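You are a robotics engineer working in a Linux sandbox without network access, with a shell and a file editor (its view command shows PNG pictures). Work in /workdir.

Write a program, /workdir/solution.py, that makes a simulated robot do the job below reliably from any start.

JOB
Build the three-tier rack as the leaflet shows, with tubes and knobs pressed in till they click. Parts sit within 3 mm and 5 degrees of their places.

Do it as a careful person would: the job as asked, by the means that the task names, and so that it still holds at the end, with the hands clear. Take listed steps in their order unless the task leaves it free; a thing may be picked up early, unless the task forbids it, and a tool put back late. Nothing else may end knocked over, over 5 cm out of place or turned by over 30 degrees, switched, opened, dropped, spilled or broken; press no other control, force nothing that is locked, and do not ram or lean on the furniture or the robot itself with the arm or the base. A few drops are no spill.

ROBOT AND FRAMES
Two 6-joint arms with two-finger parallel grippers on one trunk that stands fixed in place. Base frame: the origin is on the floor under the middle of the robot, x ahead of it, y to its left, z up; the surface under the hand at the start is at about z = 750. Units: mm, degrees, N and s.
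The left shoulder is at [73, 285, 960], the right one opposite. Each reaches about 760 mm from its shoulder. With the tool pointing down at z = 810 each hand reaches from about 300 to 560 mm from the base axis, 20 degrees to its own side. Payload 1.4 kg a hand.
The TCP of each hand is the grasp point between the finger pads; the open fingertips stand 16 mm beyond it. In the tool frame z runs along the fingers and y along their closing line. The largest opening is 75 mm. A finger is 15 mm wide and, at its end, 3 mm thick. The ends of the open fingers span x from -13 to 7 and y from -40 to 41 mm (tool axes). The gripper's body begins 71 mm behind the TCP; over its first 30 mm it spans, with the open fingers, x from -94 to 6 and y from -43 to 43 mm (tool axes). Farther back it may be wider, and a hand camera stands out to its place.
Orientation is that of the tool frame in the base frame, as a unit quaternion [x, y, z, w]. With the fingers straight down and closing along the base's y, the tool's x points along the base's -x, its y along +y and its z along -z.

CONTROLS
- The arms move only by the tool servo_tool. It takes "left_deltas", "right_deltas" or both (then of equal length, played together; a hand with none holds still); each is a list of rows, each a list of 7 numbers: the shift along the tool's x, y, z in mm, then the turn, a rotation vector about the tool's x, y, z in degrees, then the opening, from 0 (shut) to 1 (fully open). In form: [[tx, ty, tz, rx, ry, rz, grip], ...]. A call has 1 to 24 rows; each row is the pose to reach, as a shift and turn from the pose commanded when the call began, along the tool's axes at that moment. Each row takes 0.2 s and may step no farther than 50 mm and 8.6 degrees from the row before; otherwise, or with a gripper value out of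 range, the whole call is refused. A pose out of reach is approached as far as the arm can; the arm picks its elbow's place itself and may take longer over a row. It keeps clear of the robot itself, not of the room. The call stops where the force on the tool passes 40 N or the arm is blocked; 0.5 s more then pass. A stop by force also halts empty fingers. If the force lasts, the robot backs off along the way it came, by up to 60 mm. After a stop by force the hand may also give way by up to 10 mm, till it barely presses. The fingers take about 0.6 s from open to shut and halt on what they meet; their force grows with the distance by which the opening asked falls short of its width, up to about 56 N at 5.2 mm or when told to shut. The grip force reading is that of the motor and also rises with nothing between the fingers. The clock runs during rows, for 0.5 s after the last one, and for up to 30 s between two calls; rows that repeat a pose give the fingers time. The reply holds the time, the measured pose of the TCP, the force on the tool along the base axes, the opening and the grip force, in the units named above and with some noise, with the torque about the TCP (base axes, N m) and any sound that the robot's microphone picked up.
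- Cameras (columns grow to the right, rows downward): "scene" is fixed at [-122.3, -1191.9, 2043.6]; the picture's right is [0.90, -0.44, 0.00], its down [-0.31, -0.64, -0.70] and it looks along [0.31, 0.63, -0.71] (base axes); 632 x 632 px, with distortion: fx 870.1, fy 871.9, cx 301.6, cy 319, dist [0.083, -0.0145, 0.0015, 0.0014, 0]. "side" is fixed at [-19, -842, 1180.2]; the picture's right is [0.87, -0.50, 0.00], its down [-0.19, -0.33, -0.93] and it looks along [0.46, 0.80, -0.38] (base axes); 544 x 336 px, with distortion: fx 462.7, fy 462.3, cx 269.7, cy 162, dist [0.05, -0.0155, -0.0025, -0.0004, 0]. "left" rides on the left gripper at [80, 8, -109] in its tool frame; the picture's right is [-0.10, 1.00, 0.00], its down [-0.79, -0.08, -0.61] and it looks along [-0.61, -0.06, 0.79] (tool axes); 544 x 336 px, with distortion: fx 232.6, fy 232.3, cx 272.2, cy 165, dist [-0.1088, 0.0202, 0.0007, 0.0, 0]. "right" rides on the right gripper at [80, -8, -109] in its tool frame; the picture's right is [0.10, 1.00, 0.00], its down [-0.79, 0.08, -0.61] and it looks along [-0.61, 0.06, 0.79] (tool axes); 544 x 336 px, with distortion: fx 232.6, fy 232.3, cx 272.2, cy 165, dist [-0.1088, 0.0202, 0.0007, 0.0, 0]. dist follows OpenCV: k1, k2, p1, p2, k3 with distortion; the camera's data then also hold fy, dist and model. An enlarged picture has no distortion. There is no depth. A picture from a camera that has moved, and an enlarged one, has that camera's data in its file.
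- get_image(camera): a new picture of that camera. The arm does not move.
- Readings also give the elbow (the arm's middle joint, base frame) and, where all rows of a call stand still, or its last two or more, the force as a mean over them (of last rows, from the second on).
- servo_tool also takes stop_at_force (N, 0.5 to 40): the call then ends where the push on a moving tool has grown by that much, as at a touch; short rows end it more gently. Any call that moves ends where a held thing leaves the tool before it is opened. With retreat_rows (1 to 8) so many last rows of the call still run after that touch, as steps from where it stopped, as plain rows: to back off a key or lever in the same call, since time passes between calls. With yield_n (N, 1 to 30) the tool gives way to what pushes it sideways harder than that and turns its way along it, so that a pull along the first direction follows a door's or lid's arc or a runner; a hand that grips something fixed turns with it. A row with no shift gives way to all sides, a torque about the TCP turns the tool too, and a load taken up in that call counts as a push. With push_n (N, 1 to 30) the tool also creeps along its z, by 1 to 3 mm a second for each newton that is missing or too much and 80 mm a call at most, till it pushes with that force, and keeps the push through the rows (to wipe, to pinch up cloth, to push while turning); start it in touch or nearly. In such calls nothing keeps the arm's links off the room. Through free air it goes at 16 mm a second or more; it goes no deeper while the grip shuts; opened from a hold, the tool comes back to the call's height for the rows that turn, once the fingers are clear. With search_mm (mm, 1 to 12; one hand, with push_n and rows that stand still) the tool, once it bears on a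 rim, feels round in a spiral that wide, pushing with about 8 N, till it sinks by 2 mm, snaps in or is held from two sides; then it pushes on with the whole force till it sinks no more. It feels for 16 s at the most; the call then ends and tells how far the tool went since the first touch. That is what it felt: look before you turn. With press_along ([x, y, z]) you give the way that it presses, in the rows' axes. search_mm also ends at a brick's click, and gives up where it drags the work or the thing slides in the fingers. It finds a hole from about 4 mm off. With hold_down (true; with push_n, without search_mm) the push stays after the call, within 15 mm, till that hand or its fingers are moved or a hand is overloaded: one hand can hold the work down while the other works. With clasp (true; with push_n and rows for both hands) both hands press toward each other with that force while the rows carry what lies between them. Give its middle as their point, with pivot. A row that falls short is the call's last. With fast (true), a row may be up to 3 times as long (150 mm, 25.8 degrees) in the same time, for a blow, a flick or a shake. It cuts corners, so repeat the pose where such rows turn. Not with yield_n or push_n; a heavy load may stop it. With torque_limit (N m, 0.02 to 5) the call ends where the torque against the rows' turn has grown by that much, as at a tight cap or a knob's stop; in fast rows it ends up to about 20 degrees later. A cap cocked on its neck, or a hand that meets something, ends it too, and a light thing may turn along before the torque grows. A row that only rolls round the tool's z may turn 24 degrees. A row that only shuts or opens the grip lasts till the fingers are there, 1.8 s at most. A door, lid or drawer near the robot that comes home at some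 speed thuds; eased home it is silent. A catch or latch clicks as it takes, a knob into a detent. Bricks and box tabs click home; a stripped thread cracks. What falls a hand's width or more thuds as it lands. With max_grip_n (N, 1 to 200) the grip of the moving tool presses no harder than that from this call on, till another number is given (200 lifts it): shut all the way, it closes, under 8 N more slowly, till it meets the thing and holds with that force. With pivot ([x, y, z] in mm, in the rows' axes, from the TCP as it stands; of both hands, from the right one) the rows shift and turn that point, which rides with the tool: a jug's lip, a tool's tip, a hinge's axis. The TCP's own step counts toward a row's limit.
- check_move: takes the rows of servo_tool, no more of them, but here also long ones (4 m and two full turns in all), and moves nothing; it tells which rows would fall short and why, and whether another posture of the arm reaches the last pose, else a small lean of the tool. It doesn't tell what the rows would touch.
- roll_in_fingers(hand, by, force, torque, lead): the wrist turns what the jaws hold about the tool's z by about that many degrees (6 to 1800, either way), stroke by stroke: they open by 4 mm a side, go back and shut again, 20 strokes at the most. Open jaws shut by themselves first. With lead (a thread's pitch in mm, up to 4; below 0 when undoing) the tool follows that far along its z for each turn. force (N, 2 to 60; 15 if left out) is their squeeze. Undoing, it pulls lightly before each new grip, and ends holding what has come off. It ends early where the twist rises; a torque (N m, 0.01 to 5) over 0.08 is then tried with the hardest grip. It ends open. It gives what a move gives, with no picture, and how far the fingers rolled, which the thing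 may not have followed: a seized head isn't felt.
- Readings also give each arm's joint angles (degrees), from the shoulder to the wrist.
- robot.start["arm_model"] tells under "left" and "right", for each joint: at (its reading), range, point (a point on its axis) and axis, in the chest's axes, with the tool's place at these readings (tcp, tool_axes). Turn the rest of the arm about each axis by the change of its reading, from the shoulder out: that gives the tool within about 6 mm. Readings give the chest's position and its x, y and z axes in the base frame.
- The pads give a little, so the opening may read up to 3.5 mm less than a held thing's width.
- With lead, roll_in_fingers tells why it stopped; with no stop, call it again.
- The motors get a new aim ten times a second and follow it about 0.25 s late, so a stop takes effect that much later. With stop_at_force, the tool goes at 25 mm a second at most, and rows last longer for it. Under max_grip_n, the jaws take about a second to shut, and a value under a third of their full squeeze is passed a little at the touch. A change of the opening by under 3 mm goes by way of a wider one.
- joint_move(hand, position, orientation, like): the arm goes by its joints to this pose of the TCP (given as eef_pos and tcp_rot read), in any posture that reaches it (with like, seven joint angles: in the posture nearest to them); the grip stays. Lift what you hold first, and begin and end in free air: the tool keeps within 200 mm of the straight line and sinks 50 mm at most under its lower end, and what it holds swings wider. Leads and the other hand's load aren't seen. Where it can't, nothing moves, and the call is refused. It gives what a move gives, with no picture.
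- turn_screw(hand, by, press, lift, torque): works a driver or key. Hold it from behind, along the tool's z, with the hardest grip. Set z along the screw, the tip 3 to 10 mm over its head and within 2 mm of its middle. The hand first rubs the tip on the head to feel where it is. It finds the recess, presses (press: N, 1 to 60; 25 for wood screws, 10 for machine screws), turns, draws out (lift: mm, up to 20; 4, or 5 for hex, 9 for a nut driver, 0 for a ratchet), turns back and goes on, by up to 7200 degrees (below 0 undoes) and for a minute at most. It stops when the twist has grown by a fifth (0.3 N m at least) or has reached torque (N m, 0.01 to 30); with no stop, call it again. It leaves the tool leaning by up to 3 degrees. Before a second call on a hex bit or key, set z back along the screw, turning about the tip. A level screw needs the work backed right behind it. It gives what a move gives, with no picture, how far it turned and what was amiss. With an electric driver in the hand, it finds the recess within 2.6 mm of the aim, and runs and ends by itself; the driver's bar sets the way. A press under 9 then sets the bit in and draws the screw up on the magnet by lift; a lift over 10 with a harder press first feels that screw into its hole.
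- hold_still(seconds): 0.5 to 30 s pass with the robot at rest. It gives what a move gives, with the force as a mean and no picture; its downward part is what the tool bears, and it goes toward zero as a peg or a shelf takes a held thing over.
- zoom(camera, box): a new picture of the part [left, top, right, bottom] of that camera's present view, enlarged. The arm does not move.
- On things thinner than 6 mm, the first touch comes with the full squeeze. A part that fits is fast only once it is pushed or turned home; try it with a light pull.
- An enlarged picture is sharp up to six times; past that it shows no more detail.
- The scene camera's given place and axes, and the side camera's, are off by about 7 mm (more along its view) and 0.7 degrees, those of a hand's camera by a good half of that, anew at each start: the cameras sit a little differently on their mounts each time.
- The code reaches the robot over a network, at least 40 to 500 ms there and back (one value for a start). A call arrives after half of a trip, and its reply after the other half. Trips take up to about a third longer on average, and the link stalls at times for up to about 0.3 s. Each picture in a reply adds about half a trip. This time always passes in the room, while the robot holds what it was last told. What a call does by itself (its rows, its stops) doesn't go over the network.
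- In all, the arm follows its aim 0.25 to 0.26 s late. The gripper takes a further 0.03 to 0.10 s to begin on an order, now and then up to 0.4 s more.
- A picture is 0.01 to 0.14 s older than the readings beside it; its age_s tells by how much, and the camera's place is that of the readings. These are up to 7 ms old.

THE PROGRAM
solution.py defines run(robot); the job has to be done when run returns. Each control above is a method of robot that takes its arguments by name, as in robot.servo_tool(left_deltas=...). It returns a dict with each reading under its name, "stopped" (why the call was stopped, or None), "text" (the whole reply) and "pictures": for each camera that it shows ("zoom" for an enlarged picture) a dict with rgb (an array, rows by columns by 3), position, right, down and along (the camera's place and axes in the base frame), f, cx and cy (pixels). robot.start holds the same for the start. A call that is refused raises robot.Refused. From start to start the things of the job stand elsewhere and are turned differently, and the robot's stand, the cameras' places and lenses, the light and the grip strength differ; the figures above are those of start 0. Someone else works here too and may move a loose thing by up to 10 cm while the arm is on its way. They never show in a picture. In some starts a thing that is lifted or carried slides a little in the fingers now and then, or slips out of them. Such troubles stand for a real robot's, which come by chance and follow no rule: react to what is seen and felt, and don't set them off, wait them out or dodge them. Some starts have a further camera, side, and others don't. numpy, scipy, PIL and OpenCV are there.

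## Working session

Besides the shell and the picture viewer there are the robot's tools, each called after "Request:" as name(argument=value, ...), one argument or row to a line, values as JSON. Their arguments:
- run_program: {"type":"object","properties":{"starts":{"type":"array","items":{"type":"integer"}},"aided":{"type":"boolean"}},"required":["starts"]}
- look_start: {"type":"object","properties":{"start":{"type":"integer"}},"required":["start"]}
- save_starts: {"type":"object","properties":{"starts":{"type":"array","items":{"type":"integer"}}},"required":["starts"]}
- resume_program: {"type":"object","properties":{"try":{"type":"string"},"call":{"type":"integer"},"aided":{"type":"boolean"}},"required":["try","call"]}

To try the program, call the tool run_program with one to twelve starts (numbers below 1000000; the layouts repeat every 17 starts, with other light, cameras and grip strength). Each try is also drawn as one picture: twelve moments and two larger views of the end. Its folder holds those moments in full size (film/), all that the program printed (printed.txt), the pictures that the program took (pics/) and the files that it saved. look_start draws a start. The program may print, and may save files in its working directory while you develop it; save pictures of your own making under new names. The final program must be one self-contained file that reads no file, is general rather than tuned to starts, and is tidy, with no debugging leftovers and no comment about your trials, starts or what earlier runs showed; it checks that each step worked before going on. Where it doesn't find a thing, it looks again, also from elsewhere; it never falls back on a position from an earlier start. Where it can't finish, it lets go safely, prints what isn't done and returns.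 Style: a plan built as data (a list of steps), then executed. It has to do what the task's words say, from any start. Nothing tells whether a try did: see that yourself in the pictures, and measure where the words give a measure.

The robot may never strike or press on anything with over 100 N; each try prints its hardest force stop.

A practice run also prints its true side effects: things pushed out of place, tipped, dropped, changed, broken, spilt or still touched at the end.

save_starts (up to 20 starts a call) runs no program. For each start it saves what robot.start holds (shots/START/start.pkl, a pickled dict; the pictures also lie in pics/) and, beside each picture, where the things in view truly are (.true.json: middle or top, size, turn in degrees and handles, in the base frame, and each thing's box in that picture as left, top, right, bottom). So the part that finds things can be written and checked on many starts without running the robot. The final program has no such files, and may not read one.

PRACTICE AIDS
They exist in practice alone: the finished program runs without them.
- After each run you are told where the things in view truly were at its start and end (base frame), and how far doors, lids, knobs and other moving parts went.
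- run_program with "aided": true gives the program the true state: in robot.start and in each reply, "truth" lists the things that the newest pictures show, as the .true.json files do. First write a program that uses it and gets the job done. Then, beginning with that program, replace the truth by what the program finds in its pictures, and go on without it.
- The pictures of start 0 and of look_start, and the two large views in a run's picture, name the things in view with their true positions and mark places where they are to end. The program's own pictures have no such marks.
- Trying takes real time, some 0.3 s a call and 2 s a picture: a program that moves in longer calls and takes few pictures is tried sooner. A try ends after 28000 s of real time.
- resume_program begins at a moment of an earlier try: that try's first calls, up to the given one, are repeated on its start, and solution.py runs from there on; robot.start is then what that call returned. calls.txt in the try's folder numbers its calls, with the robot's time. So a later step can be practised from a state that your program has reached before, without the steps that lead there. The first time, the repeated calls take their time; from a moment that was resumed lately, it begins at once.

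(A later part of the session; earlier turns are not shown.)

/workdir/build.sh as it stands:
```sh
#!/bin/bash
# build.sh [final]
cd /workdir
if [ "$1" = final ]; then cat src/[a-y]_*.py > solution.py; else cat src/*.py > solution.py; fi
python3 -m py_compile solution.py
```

```bash
cd /workdir && cat src/h_plan.py
```

```text
# ---------------------------------------------------------------- choosing grasps, places and viewpoints

HOVER = 65.0        # height from which a part is measured, and to which it is lifted
APPROACH = 25.0     # gap at which a part arrives over its seat

Option = namedtuple("Option", "cost part arm grasp goal")


class Goal(namedtuple("Goal", "pose tray")):
    """Where a part is to go: a pose in the frame of a tray, or on the bare table if there is no tray."""

    def world(self):
        return self.tray.world() @ self.pose if self.tray else self.pose

    def over(self, kind, gap, aside=0.0):
        """The pose of a part whose entry points are this far over their place."""
        return self.world() @ move(-aside, 0, kind.depth + gap)


def excess(value, limit, unit):
    return (np.maximum(value - limit, 0) / unit) ** 2


def cheapest(choices, surcharge):
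    """The best of (cost, ...) choices once a surcharge is added, which is only worked out for the promising ones."""
    best = (math.inf,)
    for cost, *rest in sorted(choices, key=lambda choice: choice[0]):
        if cost >= best[0]:
            break
        cost += surcharge(*rest)
        if cost < best[0]:
            best = (cost, *rest)
    return best if best[0] < math.inf else None


def remembered(function):
    """Spare a function of (arm, tool pose, numbers) from working the same case twice."""
    results = {}

    def recall(arm, tool, *numbers):
        key = (arm, np.rint(tool * 50).astype(int).tobytes(), numbers)
        if key not in results:
            results[key] = function(arm, tool, *numbers)
        return results[key]
    return recall


class Planner:
    """Weighs the ways to move one part by how strained the arm is and how crowded the hand."""

    def __init__(self, part, cloud):
        self.part, self.room = part, Room(cloud, TABLE + 8, leaflet=750)
        self.effort, self.crowding = remembered(self.effort), remembered(self.crowding)

    def effort(self, arm, tool, rise):
        low = strain(arm.reach(tool))
        return low if low == math.inf else max(low, strain(arm.reach(move(z=rise) @ tool))) + excess(tool[0, 3], 600, 60)

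    def crowding(self, arm, tool, rise, opening):
        gap = math.inf
        for height in (0, rise / 3, rise):
            gap = min(gap, self.room.clearance(arm, arm.reach(move(z=height) @ tool), opening))
            if gap < 1.5:
                return math.inf
        return excess(14, gap, 5)

    def best(self, arms, grasps, start, goals):
        """The best option from a start (None if the part is in hand) to one of the goals, or None."""
        ends = [(goal, goal.world(), self.part.kind.depth + APPROACH if goal.tray else HOVER) for goal in goals]
        choices = []
        for arm, grasp in itertools.product(arms, grasps):
            cost = grasp.cost + 1.5 * sum(np.allclose(grasp.pose[:3, 1], axis) for axis in self.part.failed_grasps)
            cost += 0 if start is None else self.effort(arm, start @ grasp.pose, HOVER)
            if cost < math.inf:
                choices += [(cost + self.effort(arm, pose @ grasp.pose, rise), arm, grasp, goal, pose, rise)
                            for goal, pose, rise in ends]

        def surcharge(arm, grasp, _, pose, rise):
            cost = 0 if start is None else self.crowding(arm, start @ grasp.pose, HOVER, grasp.opening)
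            return cost if cost == math.inf else cost + self.crowding(arm, pose @ grasp.pose, rise, grasp.opening)

        best = cheapest(choices, surcharge)
        return best and Option(best[0], self.part, *best[1:4])


def rack_cloud(site):
    """Points all over the rack as it will stand."""
    trays = [apply(site @ move(z=tier * TIER), tray.shape.cloud) for tier, tray in enumerate(TRAYS)]
    pegs = [apply(site @ move(z=tier * TIER) @ seat, kind.shape.cloud)
            for tier, kind in enumerate((TUBE, TUBE, KNOB)) for seat in kind.seats]
    return np.vstack(trays + pegs)


def choose_site(bench, tray):
    """The place for the green tray: on bare table, within reach of both hands and away from the other parts."""
    sites = [move(*place) @ rz(yaw) for place in grid((250, 441), (-150, 221), 10, TABLE + GREEN.stand)
             for yaw in range(0, 180, 15)]
    sites = np.array([tray.world()] + sites)
    posts, outline = (np.einsum("sij,pj->spi", sites, np.c_[points, np.zeros(len(points)), np.ones(len(points))])
                      for points in (POSTS, list(itertools.product(np.linspace(-90, 90, 9), (-48, 0, 48)))))
    bare = bench.bare_around(outline).min(1)
    cost = excess(28, bare, 8) + 50 * (bare < 14) + 1.0 * (np.arange(len(sites)) > 0)
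    for arm, unit in zip(bench.arms, (50, 28)):
        cost += excess(norm(posts[..., :2] - arm_base(arm.side)[:2]).max(1), 460, unit)
    for part in bench.parts:
        if part is not tray:
            rays = apply(part.world(), part.shape.corners[::max(1, len(part.shape.corners) // 30)]) - sites[:, None, :3, 3]
            local = np.einsum("spi,sij->spj", rays, sites[:, :3, :2])
            gap = norm(np.maximum(np.abs(local) - [97, 55], 0)).min(1)
            cost += np.minimum(excess(60, gap, 25), 1.5) if part.kind in (CUP, KNOB) else excess(70, gap, 22)
    return sites[cost.argmin()]


def free_places(bench, part, cloud):
    """Places on the bare table with room for a part, well apart from each other, the roomiest first."""
    places = grid((230, 621), (-450, 600), 15, TABLE)
    size = norm(part.shape.corners[:, :2] - part.shape.middle[:2]).max()
    places = places[bench.bare_around(places) > size + 8]
    gaps = KDTree(cloud[:, :2]).query(places[:, :2])[0] - size
    chosen = []
    for i in np.argsort(-np.minimum(gaps, 90) + np.abs(places[:, 0] - 400) / 10):
        if gaps[i] > 20 and all(norm(places[i] - place) > 45 for place in chosen):
            chosen.append(places[i])
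    return chosen


def viewpoint(bench, watcher, worker, postures, points, screens):
    """A posture from which the watcher sees these points across the worker's own line of sight."""
    target, eye = points.mean(0), (worker.hand.pose @ worker.mount)[:3, 3]
    heading = bearing(target - arm_base(watcher.side))
    room = bench.room()
    room.bystander = np.vstack([spheres for q in postures for spheres in arm_spheres(worker.side, q)])
    screens = screens + worker.solids()
    choices = []
    for turn, lean, distance, aside in itertools.product(range(-60, 61, 20), (10, 22, 34, 46, 58), (220, 260, 300, 350, 410),
                                                         (0, -22, 22)):
        axes, sight = pointing(heading + turn, lean), (watcher.mount @ rx(20) @ ry(aside))[:3, 2]
        q = watcher.reach(move(*(target - apply(axes, watcher.mount[:3, 3] + distance * sight))) @ axes)
        if strain(q) < 4:
            ray = apply(axes, sight)
            across = angle_between(ray * [1, 1, 0], (target - eye) * [1, 1, 0])
            choices.append((0.5 * strain(q) + distance / 80 + ((across - 90) / 35) ** 2 + abs(aside) / 60
                            + ((angle_between(ray, -UP) - 52) / 16) ** 2 + norm(q - watcher.aim) / 150, q))

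    def surcharge(q):
        if room.clearance(watcher, q, watcher.opening) < 25:
            return math.inf
        tool = watcher.pose_at(q)
        own = [(solid, tool @ pose) for solid, pose in gripper_solids(watcher.opening)[:5]]
        unseen = ~watcher.lens.covers(watcher.lens.pixels(apply(inv(tool @ watcher.mount), points)), 12)
        return 8 * (unseen | hidden(points, (tool @ watcher.mount)[:3, 3], screens + own, -3)).mean()

    best = cheapest(choices, surcharge)
    if best is None:
        raise Trouble(f"the {watcher.name} hand finds no place to watch from")
    return best[1]
```

```bash
cd /workdir && cat src/i_job.py src/z_dev.py
```

```text
# ---------------------------------------------------------------- handling the parts

ATTEMPTS = 8
PRESS_FORCES = (7, 11, 15, 19, 24, 29)


class Builder(Bench):
    def __init__(self, robot):
        super().__init__(robot)
        self.site, self.trays = None, []
        self.grasp = None       # by which the part in hand was taken

    def loose(self, kind):
        return [part for part in self.parts if part.kind is kind and part.seat is None and part.parent is None]

    def holder(self):
        return next((arm for arm in self.arms if arm.held), None)

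    # ---- deciding

    def seats(self, step):
        """For each free seat of this step the goals that fill it; the farthest from the right arm comes first."""
        if step.kind is GREEN:
            return [[Goal(self.site @ twin, None) for twin in GREEN.twins()]]
        tray = self.trays[step.tier]
        taken = [part.pose[:3, 3] for part in self.parts if part.parent is tray]
        free = [seat for seat in step.kind.seats if all(norm(seat[:3, 3] - place) > 10 for place in taken)]
        free.sort(key=lambda seat: -norm((tray.world() @ seat)[:2, 3] - arm_base(-1)[:2]))
        return [[Goal(seat @ twin, tray) for twin in step.kind.twins()] for seat in free]

    def choose(self, kind, seats):
        """The part and grasp with which to fill a seat, or else with which to put a part where it is handier."""
        if not self.loose(kind):
            self.search([kind])
        if not self.loose(kind):
            raise Trouble(f"no {kind.name} is to be seen")
        distance = {part: norm(part.middle() - self.site[:3, 3]) for part in self.loose(kind)}
        planners = [Planner(part, self.room([part]).cloud) for part in sorted(distance, key=distance.get)[:4]]
        for goals in seats:
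            options = [planner.best(self.arms, kind.grasps, planner.part.world(), goals) for planner in planners]
            if any(options):
                return min(filter(None, options), key=lambda option: option.cost + distance[option.part] / 100)
        for planner in planners:
            option = self.detour(planner, self.arms, kind.grasps, planner.part.world(), planner, sum(seats, []))
            if option:
                return option
        raise Trouble(f"there is no way to take a {kind.name} to its place")

    def detour(self, first, arms, grasps, start, second, goals):
        """The best way to a free place on the table from which the second planner can go on to the goals."""
        kind, options = first.part.kind, []
        for place in free_places(self, first.part, np.vstack([first.room.cloud, second.room.cloud])):
            for angle in range(0, kind.period or 1, 30):
                rest = move(*place) @ move(z=kind.stand) @ rz(angle)
                onward = second.best(self.arms, kind.grasps, rest, goals)
                option = onward and first.best(arms, grasps, start, [Goal(rest @ twin, None) for twin in kind.twins()])
                if option:
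                    options.append(option._replace(cost=option.cost + onward.cost))
            if len(options) >= (12 if kind.period else 3):
                break
        return min(options, key=lambda option: option.cost, default=None)

    def onward(self, arm, seats):
        """Where the part in hand can go as it is held."""
        part = arm.held
        planner, grasps = Planner(part, self.room([part]).cloud), [self.grasp._replace(pose=inv(part.pose))]
        option = next(filter(None, (planner.best([arm], grasps, None, goals) for goals in seats)), None)
        option = option or self.detour(planner, [arm], grasps, None, planner, sum(seats, []))
        if option is None:
            raise Trouble(f"there is nowhere to put the {part.kind.name}")
        return option.goal

    # ---- taking and letting go

    def pick(self, option):
        """Measure the part from above and take it. Says whether it was still where the option assumed."""
        arm, part, grasp = option.arm, option.part, option.grasp
        expected = part.world()
        arm.forget_look()
        self.travel(arm, arm.joints(move(z=HOVER) @ expected @ grasp.pose))
        arm.set_grip(grasp.opening)
        if self.locate(arm, part) is not part:
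            return False
        change = offset(part.world() @ grasp.pose, expected @ grasp.pose)
        if norm(change[:3]) > 12 or norm(change[3:]) > 7:
            return False
        arm.trust_look()
        tool = part.world() @ grasp.pose
        arm.slide(move(z=HOVER - 15) @ tool, tool)
        arm.settle(1.5)
        arm.set_grip(0)
        if not 0.35 * grasp.width < arm.opening < grasp.width + 2.5:
            part.failed_grasps.append(grasp.pose[:3, 1])
            arm.set_grip(grasp.opening)
            raise Trouble(f"the fingers did not close on the {part.kind.name}")
        slip = offset(inv(tool) @ arm.hand.pose, np.eye(4)) * [1, 0, 1, 0, 1, 0]
        part.set_held(arm.hand, inv(grasp.pose @ nudge(np.eye(4), slip)))
        arm.held, self.grasp = part, grasp
        arm.relax()
        arm.slide(move(z=HOVER) @ arm.hand.pose)
        self.check_hold(arm)
        return True

    def check_hold(self, arm):
        if arm.opening < 0.35 * self.grasp.width:
            raise Slipped(f"the {arm.held.kind.name} slipped out of the fingers")

    def let_go(self, arm):
        arm.relax()
        part, arm.held = arm.held, None
        part.set_loose(part.world())
        arm.set_grip(self.grasp.opening)

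    def rise(self, arm, height):
        """Go straight up by this much, or as far as the arm can."""
        start = arm.pose_at(arm.aim)
        for z in np.arange(height, 0, -5):
            q = arm.reach(move(z=z) @ start)
            if q is not None and joint_room(q - arm.bias) > 1:
                return arm.slide(move(z=z) @ start)

    def set_down(self, arm, goal):
        """Stand the part in hand on the table, and measure it there."""
        part = arm.held

        def tool(height):
            return move(z=height) @ goal.pose @ inv(part.pose)

        arm.forget_look()
        self.travel(arm, arm.joints(tool(HOVER)))
        self.check_hold(arm)
        self.fit([self.view(arm, part.corners(12))], [part])
        arm.slide(tool(HOVER - 15), tool(12))
        arm.settle(1.5)
        arm.slide(tool(-4), pace=4)
        self.let_go(arm)
        self.rise(arm, HOVER)
        return self.locate(arm, part)

    # ---- putting a part into its seat

    def watch(self, arms, part, goal):
        """Measure a part against its seat. Gives how far each entry point is from where it has to end."""
        kind, tray = part.kind, goal.tray
        pegs = [p for p in self.parts if p.parent is tray and p.kind is TUBE and kind in TRAYS]
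        frame = np.vstack([part.corners(10), apply(goal.world(), kind.entry[:, None] + box(*[(-28, 28)] * 3)).reshape(-1, 3)])
        if not self.fit([self.view(arm, frame) for arm in arms], [part], pegs or [tray], helpers=[tray] * bool(pegs)):
            raise Trouble(f"the {kind.name} and its seat are not both to be seen")
        for arm in self.arms:
            arm.trust_look()
        return apply(inv(goal.world()) @ part.world(), kind.entry) - kind.entry

    def insert(self, arm, goal):
        part, kind, watcher = arm.held, arm.held.kind, self.other(arm)

        def tool(gap, aside=0.0):
            return goal.over(kind, gap, aside) @ inv(part.pose)

        arm.forget_look()
        self.travel(arm, arm.joints(tool(APPROACH, 1.8 * kind.aside)))
        self.check_hold(arm)
        points = np.vstack([apply(goal.over(kind, gap), kind.entry) for gap in (0, 6, 14, 25)])
        screens = solids_of(p for p in self.parts if p not in (part, goal.tray) and not (kind in TRAYS and p.seat))
        watcher.forget_look()
        self.travel(watcher, viewpoint(self, watcher, arm, [arm.q, arm.joints(tool(-kind.depth))], points, screens))
        self.watch(self.arms, part, goal)
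        for _ in range(4):
            self.line_up(arm, goal, tool)
            arm.heard = False
            arm.slide(tool(-7), pace=3)
            if self.watch([watcher], part, goal)[:, 2].max() < kind.depth - 2.5:
                break
            arm.slide(tool(6), pace=5)
        else:
            raise Trouble(f"the {kind.name} does not go in")
        (self.press_home if kind.clicks else self.lower_home)(arm, goal, tool)
        self.let_go(arm)
        self.rise(arm, 45)
        part.set_seated(goal)
        self.verify(part, goal)

    def line_up(self, arm, goal, tool):
        """Bring the entry points just over their place, correcting by sight."""
        part, kind = arm.held, arm.held.kind
        for tries in range(5):
            arm.run_up(tool(4, kind.aside))
            error = self.watch(self.arms, part, goal)[:, :2] + [kind.aside, 0]
            if (np.abs(error) < (0.8 + 0.15 * tries) * kind.leeway).all():
                break
        if kind.aside:
            arm.slide(tool(4, -2), pace=4)

    def press_home(self, arm, goal, tool):
        part = arm.held
        arm.slide(tool(-part.kind.depth), pace=4)
        for force in PRESS_FORCES:
            if arm.heard or (tool(-part.kind.depth) - arm.hand.pose)[2, 3] > 4:
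                break
            arm.push(-force * goal.world()[:3, 2], apply(part.world(), part.kind.entry[0]))
        arm.relax()
        if not arm.heard:
            raise Trouble(f"the {part.kind.name} did not click")

    def lower_home(self, arm, goal, tool):
        part = arm.held
        for _ in range(3):
            arm.slide(tool(-part.kind.depth - 2), pace=4)
            height = self.watch(self.arms, part, goal)[:, 2].max()
            if height < 1.5:
                return
        if height > 5:
            raise Trouble(f"the {part.kind.name} does not go all the way in")

    def verify(self, part, goal):
        """Measure a part that has been let go. If it is not in its place it counts as loose."""
        part.cov = spread(1.5, 1.5, 1.5, 1.5, 1.5, 1.5)
        try:
            self.watch(self.arms, part, goal)
            change = offset(part.pose, goal.pose)
            if not part.kind.clicks and (norm(change[:3]) > 2.5 or norm(change[3:]) > 4.5):
                raise Trouble(f"the {part.kind.name} does not sit in its place")
        except Trouble:
            if not part.kind.clicks:
                part.set_loose(part.world())
                raise

    # ---- the steps

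    def attempt(self, action, *arguments):
        """Repeat an action till it reports that it is done, backing off after any trouble."""
        for _ in range(ATTEMPTS):
            try:
                if action(*arguments):
                    return
            except Trouble as trouble:
                print("Starting over:", trouble)
                self.back_off(isinstance(trouble, Slipped))
        raise Trouble("it failed again and again")

    def back_off(self, slipped):
        arm = self.holder()
        if arm and (slipped or arm.opening < 0.35 * self.grasp.width):
            self.parts.remove(arm.held)
            arm.held = None
            arm.set_grip(self.grasp.opening)
        for arm in self.arms:
            load = arm.held and (arm.held.shape, arm.held.pose)
            if self.room([arm.held]).clearance(arm, arm.q, arm.opening, load) < 8:
                arm.relax()
                self.rise(arm, 55)

    def clear_site(self):
        """Move one cup or knob that the rack would cover or shut in. Says whether there was none."""
        rack = rack_cloud(self.site)
        for part in [p for p in self.parts if p.kind in (CUP, KNOB)]:
            cloud = self.room([part]).cloud
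            now, later = Planner(part, cloud), Planner(part, np.vstack([rack, self.fixtures]))
            arm = self.holder()
            if arm is None:
                near = KDTree(rack[:, :2]).query(apply(part.world(), part.shape.cloud)[:, :2])[0].min() < 22
                lift = later.best(self.arms, part.kind.grasps, None, [Goal(part.world(), None)])
                if lift and lift.cost < 4 and not near:
                    continue
                way = self.arms, part.kind.grasps, part.world()
            elif arm.held is part:
                way = [arm], [self.grasp._replace(pose=inv(part.pose))], None
            else:
                continue
            top = Part(CREAM, self.site @ move(z=2 * TIER))
            goals = [Goal(seat @ twin, top) for seat in part.kind.seats[:2] for twin in part.kind.twins()]
            option = self.detour(now, *way, later, goals)
            if option:
                if arm or self.pick(option):
                    self.set_down(option.arm, option.goal)
                return False
        return True

    def fill_seat(self, step):
        """Take one part one move closer to a seat of this step. Says whether it is now seated."""
        seats, arm = self.seats(step), self.holder()
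        if step.kind is GREEN and not arm and self.found_rack():
            return True
        if arm:
            goal = self.onward(arm, seats)
        else:
            option = self.choose(step.kind, seats)
            if not self.pick(option):
                return False
            arm, goal = option.arm, option.goal
        part = arm.held
        if goal.tray is None:
            self.set_down(arm, goal)
            return False
        self.insert(arm, goal)
        if step.kind in TRAYS:
            self.trays.append(part)
        return True

    def found_rack(self):
        """Make the green tray the foot of the rack if it stands level at the site."""
        for tray in self.loose(GREEN):
            pose = tray.world()
            turn = min(angle_between(pose[:3, 0], sign * self.site[:3, 0]) for sign in (1, -1))
            if norm(pose[:3, 3] - self.site[:3, 3]) < 14 and turn < 8 and angle_between(pose[:3, 2], UP) < 2:
                tray.seat, tray.drift = Goal(pose, None), RACK_DRIFT
                self.site, self.trays = pose, [tray]
        return bool(self.trays)

    def prepare(self):
        self.calibrate()
        self.survey()
        self.site = choose_site(self, self.loose(GREEN)[0])
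        self.attempt(self.clear_site)

    def finish(self):
        for arm in self.arms:
            self.park(arm)


def run(robot):
    builder = Builder(robot)
    builder.prepare()
    for step in PLAN:
        builder.attempt(builder.fill_seat, step)
    builder.finish()
# ================================================================ DEV ONLY
import pickle as _pk, time as _tm, os as _os, traceback as _tb, sys as _sys
np.set_printoptions(precision=1, suppress=True, linewidth=170, sign=' ')
class _D: log=None; n=0; calls=0; t=0; fits=0; truth={}; save=True; pics=[]
def L(*a):
    if _D.log is None:_D.log=open('log.txt','w')
    print(f'[{_D.calls} {_D.t:.0f}s]',*a,file=_D.log,flush=True)
class _Rec:
    def __init__(s,r):s._r=r;s.start=r.start;s.Refused=r.Refused;s._f=open('rec.pkl','wb');s._keep('start',{},r.start)
    def _keep(s,name,kw,rep):
        _D.t=rep.get('time_s',_D.t);d=dict(rep);d.pop('text',None)
        d['pictures']={k:{**p,'rgb':cv2.imencode('.png',p['rgb'])[1]} for k,p in (rep.get('pictures') or {}).items() if k in('left','right','zoom')}
        _pk.dump((name,kw,d),s._f);s._f.flush()
        for t in rep.get('truth') or []:_D.truth.setdefault(t['name'],[]).append(t)
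    def __getattr__(s,name):
        def f(**kw):
            rep=getattr(s._r,name)(**kw);_D.calls+=1;s._keep(name,kw,rep)
            if rep.get('stopped') or rep.get('heard'):L(name,'STOP',rep.get('stopped'),'HEARD',rep.get('heard'))
            return rep
        return f
def draw_fit(f,name):
    ims=[]
    for v in f.views:
        im=(255*(np.clip(v.image[:,:,::-1],0,255)/255)**.6).astype(np.uint8).copy()
        for t in f.traces:
            if t.view is v:
                e=t.rows@f.step;w=t.window(.6);pl,st=t.match(e,w/2)
                for u,ok in zip(t.pixels+t.normals*e[:,None],(abs(pl-e)<w)&(st>.4)):cv2.circle(im,tuple(np.round(u*16).astype(int)),12,(0,255,0) if ok else (0,0,255),-1,cv2.LINE_AA,4)
        ims.append(cv2.resize(im,(544,336)))
    cv2.imwrite(name,np.hstack(ims),[cv2.IMWRITE_JPEG_QUALITY,85])
_Fit=Fit.__init__
def _fit(s,views,parts,scenery=(),rank=0):
    t=_tm.process_time();_Fit(s,views,parts,scenery,rank);_D.fits+=1
    nm=lambda p:getattr(getattr(p,'kind',None),'name','fingers').split()[0]
    if views[0].lens.distortion is None or nm(parts[0])=='fingers':
        L(f'  fit{_D.fits} r{rank} {_tm.process_time()-t:.2f}s s{s.surprise():.1f}',*[f'{nm(p)} {s.quality(p):.2f}'+str([f"{a:.2f}/{len(t.points)}" for t,a in s.shares.items() if t.part is p]).replace("'","") for p in parts],parts[0].world()[:3,3],f'col {colour_share(views[0],parts[0]):.2f}' if hasattr(parts[0],'kind') else '')
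        if _D.save:draw_fit(s,f'f{_D.fits:03d}.jpg')
Fit.__init__=_fit
_sb=Bench.solve_bias
def _solve(s,sights,tray):
    w=_sb(s,sights,tray);L('bias',*[np.r_[a.bias,offset(a.footing@move(*arm_base(a.side)),move(*arm_base(a.side)))[:5]].round(1).tolist() for a in s.arms],f'worst {w:.2f}',tray.pose[:3,3]);return w
Bench.solve_bias=_solve
def show_parts(b):
    for p in b.parts:
        T=p.world();L('part',p.kind.name,p.middle(),f'yaw {bearing(T[:3,0]):.1f} tilt {angle_between(T[:3,2],UP):.1f} bottom {p.bottom():.1f}')
def _wrap(cls,name,after=None,before=None):
    f=getattr(cls,name)
    def g(s,*a,**k):
        if before:before(s,*a,**k)
        r=f(s,*a,**k)
        if after:after(s,r,*a,**k)
        return r
    setattr(cls,name,g)
def _tool(T):
    return f'{T[:3,3]} hd {bearing(-T[:3,0]+T[:3,2]*1e-3):.0f} lean {angle_between(T[:3,2],-UP):.0f}'
def _opt(o):
    return f'{o.part.kind.name} at {o.part.middle()} {o.arm.name} cost {o.cost:.1f} pick {_tool(o.part.world()@o.grasp.pose)} place {_tool(o.goal.world()@o.grasp.pose)} {"seat" if o.goal.tray else "TABLE"}'
_wrap(Builder,'pick',lambda s,r,o:L('picked',r,f'open {o.arm.opening:.1f}'),lambda s,o:L('PICK',_opt(o)))
_wrap(Builder,'watch',lambda s,r,arms,p,g:L('watch',len(arms),str(r).replace('\n',''),'rot',offset(inv(g.world())@p.world(),np.eye(4))[3:],'miss',(s.holder() or arms[0]).miss()[:3],'inhand',offset(inv(p.pose),s.grasp.pose) if s.holder() else ''))
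_wrap(Arm,'push',lambda s,r,f,p:L('push',f,s.hand.pose[:3,3],s.heard))
_wrap(Arm,'set_grip',lambda s,r,o:L('grip',s.name,o,f'{s.opening:.1f}','miss',s.miss()))
_wrap(Bench,'travel',lambda s,r,a,q:L('travel',a.name,_tool(a.hand.pose),'miss',a.miss()[:3]))
def _surveyed(s,r):
    show_parts(s);L('missing',{k.name:s.missing(k) for k in KINDS if s.missing(k)})
_wrap(Bench,'survey',_surveyed)
def draw_map(s,name):
    im=cv2.cvtColor((60+np.clip(s.space,0,40)*2+80*(s.space>0)).astype(np.uint8),cv2.COLOR_GRAY2BGR);im=cv2.resize(im,None,fx=3,fy=3,interpolation=0)
    for c,col in [(s.fixtures,(0,120,200)),(rack_cloud(s.site)[::5],(255,0,0))]+[(apply(p.world(),p.shape.cloud),(0,0,255)) for p in s.parts]:
        for u in ((c[:,:2]-[BENCH[0][0],BENCH[1][0]])*3/MAP_CELL+1).astype(int):cv2.circle(im,tuple(u),0,col)
    cv2.imwrite(name,im.transpose(1,0,2)[::-1,::-1])
class _P(_pk.Pickler):
    def persistent_id(s,o):
        if isinstance(o,Kind):return 'K'+o.name
        if isinstance(o,Shape):return 'S'+[k.name for k in KINDS if k.shape is o][0]
        if isinstance(o,_Rec):return 'R'
        if isinstance(o,type) and o.__module__==__name__:return 'C'+o.__name__
class _U(_pk.Unpickler):
    def persistent_load(s,i):
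        if i=='R':return s.robot
        if i[0]=='C':return globals()[i[1:]]
        k=[k for k in KINDS if k.name==i[1:]][0];return k if i[0]=='K' else k.shape
def load_state(path,robot=None):
    u=_U(open(path,'rb'));u.robot=robot;return u.load()
def _save(s,n):
    _P(open(f'state_{_D.calls:04d}.pkl','wb')).dump((n,_D.calls,s))
_attempt=Builder.attempt
def _att(s,action,*a):
    def act(*a):
        _save(s,_D.n);t=_tm.process_time()
        try:return action(*a)
        except Trouble as e:L('TROUBLE',repr(e),'|'.join(f.name for f in _tb.extract_tb(e.__traceback__)[1:] if f.name not in('g','f')));raise
    if not a:draw_map(s,'map.png');L('site',s.site[:3,3],bearing(s.site[:3,0]))
    else:L('======== STEP',_D.n,a[0].kind.name,a[0].tier)
    _attempt(s,act,*a)
    _D.n=_D.n+1 if a else 0
    if _D.n>=_D.stop:raise SystemExit
Builder.attempt=_att
_run=run
def run(robot):
    t=_tm.process_time();R=_Rec(robot);_D.n=-1
    cfg={};exec(open('/workdir/dev.cfg').read(),cfg);_D.stop=cfg.get('stop',99)
    if cfg.get('exp'):
        g=dict(globals());exec(open(cfg['exp']).read(),g);return g['exp'](R)
    if cfg.get('peek'):
        for c in ('left','right'):robot.get_image(camera=c)
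        for c,bx in cfg['peek'].items():robot.zoom(camera=c,box=bx)
        return
    try:
        if robot.start['time_s']>0:
            import glob
            best=None
            for path in cfg['resume']:
                st=load_state(path,R)
                d=sum(norm(np.delete(np.array(robot.start[a.name+'_joint angles']),2)-a.reading) for a in st[2].arms) if 'left_joint angles' in robot.start else 0
                if best is None or d<best[0]:best=(d,st,path)
            _D.n,_D.calls,b=best[1];L('resume',best[2],best[0])
            if _D.n<0:b.attempt(b.clear_site)
            for step in PLAN[_D.n:]:b.attempt(b.fill_seat,step)
            b.finish()
        else:_run(R)
    except SystemExit:pass
    except Exception:L(_tb.format_exc());print(_tb.format_exc()[-400:])
    import resource;print(f'step {_D.n} calls {_D.calls} sim {_D.t:.0f}s cpu {_tm.process_time()-t:.0f}s mem {resource.getrusage(0).ru_maxrss//1024}')
```

```bash
cd /workdir; cat harvest.py cs.py fake.py s4.py ed.py; ls cases runs | head -80; df -h /workdir | tail -1
```

```text
"""harvest.py RUN : replay a run with its own solution.py and keep the inputs of every Bench.fit / zoomed discovery"""
import sys,os,importlib.util,pickle,io
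os.makedirs('/tmp/w',exist_ok=True);os.chdir('/tmp/w');sys.path.insert(0,'/workdir')
from fake import *
run=sys.argv[1]
sp=importlib.util.spec_from_file_location('solution',f'/workdir/runs/{run}/solution.py');S=importlib.util.module_from_spec(sp);sys.modules['solution']=S;sp.loader.exec_module(S)
S._D.save=False;S._save=lambda *a:None
R=Replay('/workdir/runs/'+run);out=[]
ov=S.View.__init__
def vi(s,pic,*a,**k):ov(s,pic,*a,**k);s.call=R.i
S.View.__init__=vi
of=S.Bench.fit
def fit(b,views,*groups,helpers=()):
    nodes=list(dict.fromkeys([n for p in b.parts for n in p.lineage()]+[a.hand for a in b.arms]));ix=nodes.index
    c=dict(run=run,call=R.i,nodes=[dict(kind=getattr(getattr(n,'kind',None),'name',None),pose=n.pose,cov=n.cov,drift=n.drift,parent=n.parent and ix(n.parent),seat=None if not getattr(n,'seat',None) else n.seat.pose) for n in nodes],
      views=[dict(call=v.call,hand=ix(v.hand),mount=v.mount,cast=v.cast,arm=[a.hand for a in b.arms].index(v.hand)) for v in views],hands=[(ix(a.hand),a.opening) for a in b.arms],
      groups=[[ix(p) for p in g] for g in groups],helpers=[ix(p) for p in helpers])
    c['ok']=r=of(b,views,*groups,helpers=helpers);c['after']=[n.pose for n in nodes];out.append(c);return r
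S.Bench.fit=fit
try:S._run(R)
except BaseException as e:print(run,repr(e),R.i,len(R.rec))
pickle.dump(out,open(f'/workdir/cases/{run}.pkl','wb'));print(len(out))
import sys,os,pickle,functools
os.chdir('/tmp/w');sys.path.insert(0,'/workdir')
import solution as S
from solution import *
from fake import *
S._D.save=False;S.L=lambda *a:None;Fit.__init__=S._Fit
K={k.name:k for k in KINDS}
@functools.lru_cache(2)
def rec(run):return load('/workdir/runs/'+run)
def cases(run):return pickle.load(open(f'/workdir/cases/{run}.pkl','rb'))
def build(c):
    ns=[Part(K[n['kind']],n['pose']) if n['kind'] else Node(n['pose'],None) for n in c['nodes']]
    for o,n in zip(ns,c['nodes']):
        o.cov,o.drift,o.parent=n['cov'],n['drift'],None if n['parent'] is None else ns[n['parent']]
        if n['seat'] is not None:o.seat=Goal(n['seat'],o.parent)
    b=Bench.__new__(Bench);b.parts=[n for n in ns if isinstance(n,Part)]
    sol=[[(s,ns[h].pose@p) for s,p in gripper_solids(o)] for h,o in c['hands']]
    views=[]
    for v in c['views']:
        pic=list(dec(rec(c['run'])[v['call']][2])['pictures'].values())[0]
        views.append(View(pic,ns[v['hand']],v['mount'],sol[v['arm']][:5]+sol[1-v['arm']],v['cast']));views[-1].rgb=pic['rgb']
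    return b,views,[[ns[i] for i in g] for g in c['groups']],[ns[i] for i in c['helpers']],ns
def big(f,name,k=3,crop=None,which=None):
    ims=[]
    for j,v in enumerate(f.views):
        if which is not None and j!=which:continue
        im=cv2.resize((255*(v.rgb[:,:,::-1]/255)**.65).astype(np.uint8),None,fx=k,fy=k,interpolation=cv2.INTER_CUBIC)
        for t in f.traces:
            if t.view is v:
                e=t.rows@f.step;w=t.window(.6);pl,st=t.match(e,w/2)
                for u,ok in zip(t.pixels+t.normals*e[:,None],(abs(pl-e)<w)&(st>.4)):cv2.circle(im,tuple(np.round(((u+.5)*k-.5)*16).astype(int)),20,(0,120,0) if ok else (0,0,255),-1,cv2.LINE_AA,4)
        if crop:im=im[crop[1]*k:crop[3]*k,crop[0]*k:crop[2]*k]
        ims.append(im)
    cv2.imwrite('/workdir/v/'+name,np.vstack(ims))
"""kinematic stand-in / replay for offline tests"""
import pickle,cv2,numpy as np
def load(run):
    out=[];f=open(run+'/rec.pkl','rb')
    while True:
        try:n,kw,d=pickle.load(f)
        except EOFError:return out
        out.append((n,kw,d))
def dec(d):
    d=dict(d);d['pictures']={k:{**p,'rgb':cv2.imdecode(p['rgb'],-1)} for k,p in d['pictures'].items()};return d
class End(BaseException):pass
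class Replay:
    Refused=KeyError
    def __init__(s,run,skip=False):s.rec=load(run);s.start=dec(s.rec[0][2]);s.i=0
    def __getattr__(s,name):
        def f(**kw):
            s.i+=1
            if s.i>=len(s.rec):raise End('end')
            n,k,d=s.rec[s.i]
            if n!=name:raise End(f'diverged at {s.i}: {name} vs {n}')
            return dec(d)
        return f
from cs import *
c=[c for c in cases('014_start5') if c['call']==176][0]
b,views,g,h,ns=build(c)
f=Fit(views,[*g[0],*g[1]],b.parts);print(offset(inv(g[1][0].world())@g[0][0].world(),np.eye(4)))
big(f,'m.png',3,which=1)
def sub(path,a,b,count=1):
    path='/workdir/src/'+[f for f in __import__('os').listdir('/workdir/src') if f.startswith(path)][0]
    s=open(path).read(); assert s.count(a)>=1,(path,a); assert count!=1 or s.count(a)==1,('many',path,a); open(path,'w').write(s.replace(a,b,count))
def between(path,a,b,new):
    """replace from the start of a up to (not including) b"""
    path='/workdir/src/'+[f for f in __import__('os').listdir('/workdir/src') if f.startswith(path)][0]
    s=open(path).read(); i=s.index(a); j=s.index(b,i+1) if b else len(s); open(path,'w').write(s[:i]+new+s[j:])
cases:
014_start0.pkl
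014_start1.pkl
014_start12.pkl
014_start2.pkl
014_start5.pkl

runs:
002_start1
003_start13
004_start13
005_start13
006_start12
006_start13
006_start4
007_start13
007_start4
008_start13
009_start13
009_start2
010_start0
010_start1
010_start12
010_start5
011_start0
011_start1
011_start12
011_start5
012_start12
012_start5
013_start12
014_start0
014_start1
014_start12
014_start2
014_start4
014_start5
015_start2
/dev/vda        252G  3.1G   79G   4% /
```

View /workdir/start0/pics/000_scene.png

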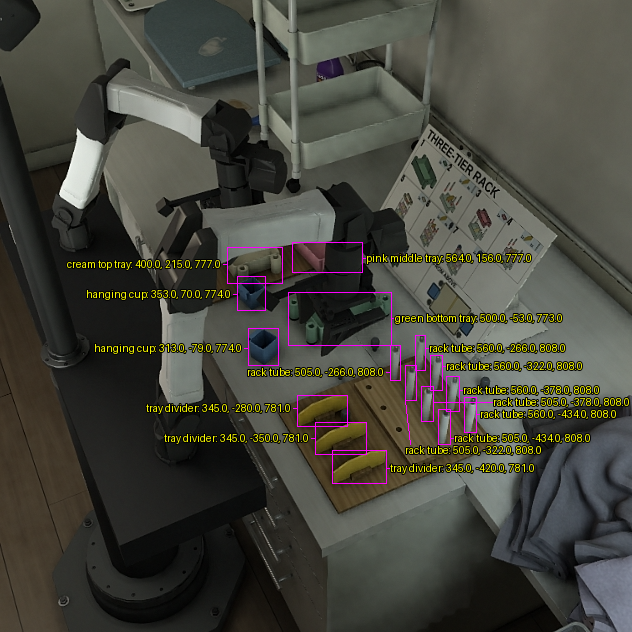

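```bash
cd /workdir && sed -i 's/^S._D.save=False;/S._D.save=False;S._D.stop=99;S._D.n=-1;/' harvest.py && (for r in 5 0 1; do python3 harvest.py 014_start$r; done > /tmp/h1.txt 2>&1 & for r in 12 4 2; do python3 harvest.py 014_start$r; done > /tmp/h2.txt 2>&1; wait; cat /tmp/h1.txt /tmp/h2.txt)
```

```text
Starting over: the divider does not go in
Starting over: the divider does not go in
Starting over: the divider does not go in
Starting over: there is no clear way for the left hand
Starting over: there is no clear way for the left hand
Starting over: there is no clear way for the left hand
Starting over: there is no clear way for the left hand
Starting over: there is no clear way for the left hand
Starting over: there is no clear way for the left hand
Starting over: there is no clear way for the left hand
Starting over: there is no clear way for the left hand
014_start5 Trouble('it failed again and again') 741 742
155
Starting over: there is no clear way for the right hand
Starting over: there is no clear way for the right hand
Starting over: there is no clear way for the right hand
Starting over: there is no clear way for the right hand
Starting over: there is no clear way for the right hand
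Starting over: there is no clear way for the right hand
Starting over: there is no clear way for the right hand
Starting over: there is no clear way for the right hand
014_start0 Trouble('it failed again and again') 564 565
103
Starting over: the left hand finds no place to watch from
Starting over: the left hand finds no place to watch from
Starting over: the left hand finds no place to watch from
Starting over: the left hand finds no place to watch from
Starting over: the left hand finds no place to watch from
Starting over: the left hand finds no place to watch from
Starting over: the left hand finds no place to watch from
Starting over: the left hand finds no place to watch from
014_start1 Trouble('it failed again and again') 403 404
73
Starting over: the left hand finds no place to watch from
Starting over: the left hand finds no place to watch from
Starting over: the left hand finds no place to watch from
Starting over: the left hand finds no place to watch from
Starting over: the left hand finds no place to watch from
Starting over: the left hand finds no place to watch from
Starting over: the left hand finds no place to watch from
Starting over: the left hand finds no place to watch from
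014_start12 Trouble('it failed again and again') 485 486
91
Starting over: the fingers did not close on the cup
Starting over: the cup is not where it was
Starting over: the green tray is not where it was
Starting over: no green tray is to be seen
Starting over: no green tray is to be seen
Starting over: no green tray is to be seen
Starting over: no green tray is to be seen
Starting over: no green tray is to be seen
Starting over: no green tray is to be seen
Starting over: no green tray is to be seen
014_start4 Trouble('it failed again and again') 807 808
20
Calibrating again: the views of the green tray disagree
Calibrating again: the views of the green tray disagree
Calibrating again: the views of the green tray disagree
014_start2 Trouble('the arms could not be calibrated') 80 81
26
```

```bash
cd /workdir && ./build.sh && mkdir -p /tmp/w && python3 s4.py && grep -n "STEP 13" -A60 runs/014_start5/log.txt | cut -c1-220 | head -20; grep -n "watch" runs/014_start5/log.txt | sed -n 1,16p | cut -c1-200
```

```text
[ 0.  -0.6  0.1  0.1 -0.1 -0.1]
538:[710 786s] ======== STEP 13 divider 2
539-[710 786s] PICK divider at [ 334.1 -247.8  778.9] right cost 5.2 pick [ 330.1 -247.8  793.9] hd 1 lean 30 place [  319.3    14.7  1025.7] hd 60 lean 30 seat
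540-[711 791s] travel right [ 329.9 -247.9  859.3] hd 1 lean 30 miss [ 0.2  0.2 -0.4]
541-[712 792s] grip right 22 21.6 miss [ 0.2  0.7 -0.1  0.3 -0.1  0.3]
542-[713 792s]   fit308 r0 0.06s s1.2 divider 0.74[0.77/130] [ 335.4 -248.7  757.1] col 0.73
543-[715 795s] grip right 0 3.1 miss [ 0.8  0.2  0.7  0.1 -0.2  0.3]
544-[717 799s] picked True open 3.1
545-[718 802s] travel left [  292.9   364.5  1002.5] hd 15 lean 26 miss [-0.4 -0.3 -1.5]
546-[719 807s] travel right [  318.7    15.2  1081.1] hd 60 lean 30 miss [ 0.6 -1.4  0.6]
547-[720 810s] travel left [  278.6   167.3  1143.2] hd -27 lean 46 miss [ 0.  -1.1  0.7]
548-[722 810s]   fit309 r0 0.16s s1.6 divider 0.75[0.80/123, 0.73/89] cream 0.71[0.76/412, 0.68/438] [  321.6    17.7  1043.4] col 0.68
549-[722 810s] watch 2 [[ 0.   0.3 56.5] [-0.2  0.3 55. ]] rot [ 0.9  0.1 -0.1] miss [ 0.4 -2.3  0.6] inhand [-0.  -0.  -1.4 -0.4 -0.3  0.5]
550-[726 813s]   fit310 r0 0.12s s0.6 divider 0.80[0.84/122, 0.77/82] cream 0.74[0.80/387, 0.69/433] [  322.3    19.7  1023.6] col 0.70
551-[726 813s] watch 2 [[-0.4 -1.9 35.7] [ 0.3 -1.9 36.3]] rot [-0.3 -0.1  0.4] miss [-0.9 -1.4 -0.2] inhand [-0.2 -0.1 -1.2 -0.1 -0.4  0.3]
552-[730 815s]   fit311 r0 0.16s s0.2 divider 0.80[0.84/122, 0.78/82] cream 0.74[0.80/388, 0.69/436] [  321.6    19.   1023.5] col 0.69
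553-[730 815s] watch 2 [[-0.1 -0.9 35.9] [ 0.3 -0.9 35.9]] rot [ 0.   0.2  0.3] miss [-0.5 -0.9 -0.5] inhand [-0.2 -0.1 -1.2 -0.  -0.4  0.3]
554-[732 818s]   fit312 r0 0.07s s0.4 divider 0.85[0.88/109] cream 0.78[0.79/402] [  321.3    18.4  1012.2] col 0.71
555-[732 818s] watch 1 [[-0.1 -0.4 24.6] [-0.4 -0.4 24.3]] rot [ 0.2  0.3 -0.2] miss [ 0.5  0.1 -0.2] inhand [-0.2  0.3 -1.1 -0.2 -0.4  0.4]
556-[735 820s]   fit313 r0 0.17s s0.4 divider 0.82[0.85/83, 0.86/42] cream 0.76[0.81/381, 0.72/385] [ 321.4   19.   988.7] col 0.77
557-[735 820s] watch 2 [[-0.  -0.6  1. ] [-0.1 -0.6  1.3]] rot [-0.2  0.5 -0. ] miss [-0.4 -1.3 -2.8] inhand [-0.3  0.2 -1.  -0.1 -0.4  0.2]
153:[131 156s] watch 2 [[-3.2 -0.7 60.3] [-3.6 -0.7 60.1]] rot [ 0.1  0.3 -0.3] miss [-1.  -1.3 -1.3] inhand [-0.2  1.3 -2.4 -0.  -0.7  0.4]
155:[135 160s] watch 2 [[-0.9 -1.1 36. ] [-0.2 -1.1 35.9]] rot [ 0.  -0.3  0.4] miss [-1.  -0.4 -0.6] inhand [-0.2  1.4 -2.3 -0.  -0.6  0.4]
157:[139 163s] watch 2 [[ 0.4 -1.4 35. ] [ 0.5 -1.4 34.9]] rot [ 0.1  0.1  0.1] miss [-0.3 -1.8  0.4] inhand [-0.2  1.5 -2.2 -0.  -0.6  0.4]
159:[141 165s] watch 1 [[ 0.1 -0.8 31.2] [-0.  -0.8 30.4]] rot [ 0.4  0.  -0.1] miss [ 0.5  0.  -6.5] inhand [-0.2  2.  -2.  -0.3 -0.6  0.5]
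161:[146 169s] watch 2 [[  0.7   0.1  35.3] [  1.    0.1  35.6]] rot [-0.2 -0.   0.2] miss [-0.2 -0.6  0.3] inhand [-0.2  1.5 -2.1 -0.1 -0.5  0.4]
163:[150 172s] watch 2 [[-0.6 -0.4 36.2] [-0.3 -0.4 36.4]] rot [-0.2 -0.   0.2] miss [-0.5 -0.4 -0.5] inhand [-0.2  1.4 -2.3 -0.2 -0.5  0.4]
165:[152 174s] watch 1 [[ 0.  -0.2 31. ] [-0.6 -0.2 30.6]] rot [ 0.3  0.4 -0.4] miss [ 1.1  0.4 -6.7] inhand [-0.2  1.9 -2.  -0.4 -0.7  0.5]
167:[157 179s] watch 2 [[  0.6   0.4  35.9] [  0.9   0.4  35.8]] rot [ 0.   0.   0.1] miss [-0.5 -0.7  0.1] inhand [-0.2  1.5 -2.1 -0.2 -0.6  0.4]
169:[161 182s] watch 2 [[ 0.2 -1.1 35.3] [-0.1 -1.1 35.4]] rot [-0.1  0.1 -0.1] miss [-0.3 -0.9  0.4] inhand [-0.2  1.6 -2.1 -0.1 -0.6  0.4]
171:[163 184s] watch 1 [[ 0.1 -1.5 30.2] [-0.5 -1.5 29.9]] rot [ 0.2  0.1 -0.4] miss [ 0.1 -0.7 -6.3] inhand [-0.2  2.  -1.7 -0.4 -0.6  0.5]
173:[168 188s] watch 2 [[ 1.3 -0.2 35.6] [ 1.7 -0.2 36.3]] rot [-0.4 -0.   0.3] miss [ 0.3 -1.3  0.5] inhand [-0.2  1.5 -2.2 -0.2 -0.6  0.5]
175:[172 191s] watch 2 [[-0.6 -1.5 35.5] [-0.7 -1.5 35.6]] rot [-0.1  0.1 -0. ] miss [-1.2 -0.7 -0. ] inhand [-0.3  1.6 -2.1 -0.1 -0.6  0.4]
177:[176 194s] watch 2 [[ 0.1 -0.6 35.3] [-0.  -0.6 35. ]] rot [ 0.2 -0.1 -0.1] miss [-0.5 -1.1  0.3] inhand [-0.2  1.5 -2.1 -0.2 -0.5  0.4]
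179:[178 196s] watch 1 [[ 0.3 -1.4 30.4] [-0.2 -1.4 29.9]] rot [ 0.3  0.  -0.3] miss [ 0.5 -0.6 -6.1] inhand [-0.2  2.1 -1.9 -0.4 -0.6  0.5]
184:[185 203s] watch 2 [[ 1.2 -0.8 58. ] [ 2.5 -0.8 58.7]] rot [-0.4  0.2  0.7] miss [ 0.4 -1.7 -0.6] inhand [-0.2  1.4 -2.3 -0.1 -0.7  0.4]
186:[189 206s] watch 2 [[-1.8 -0.6 34.9] [-2.  -0.6 35. ]] rot [-0.1 -0.1 -0.1] miss [-0.2 -0.5  0.5] inhand [-0.2  1.4 -2.3 -0.  -0.6  0.4]
```

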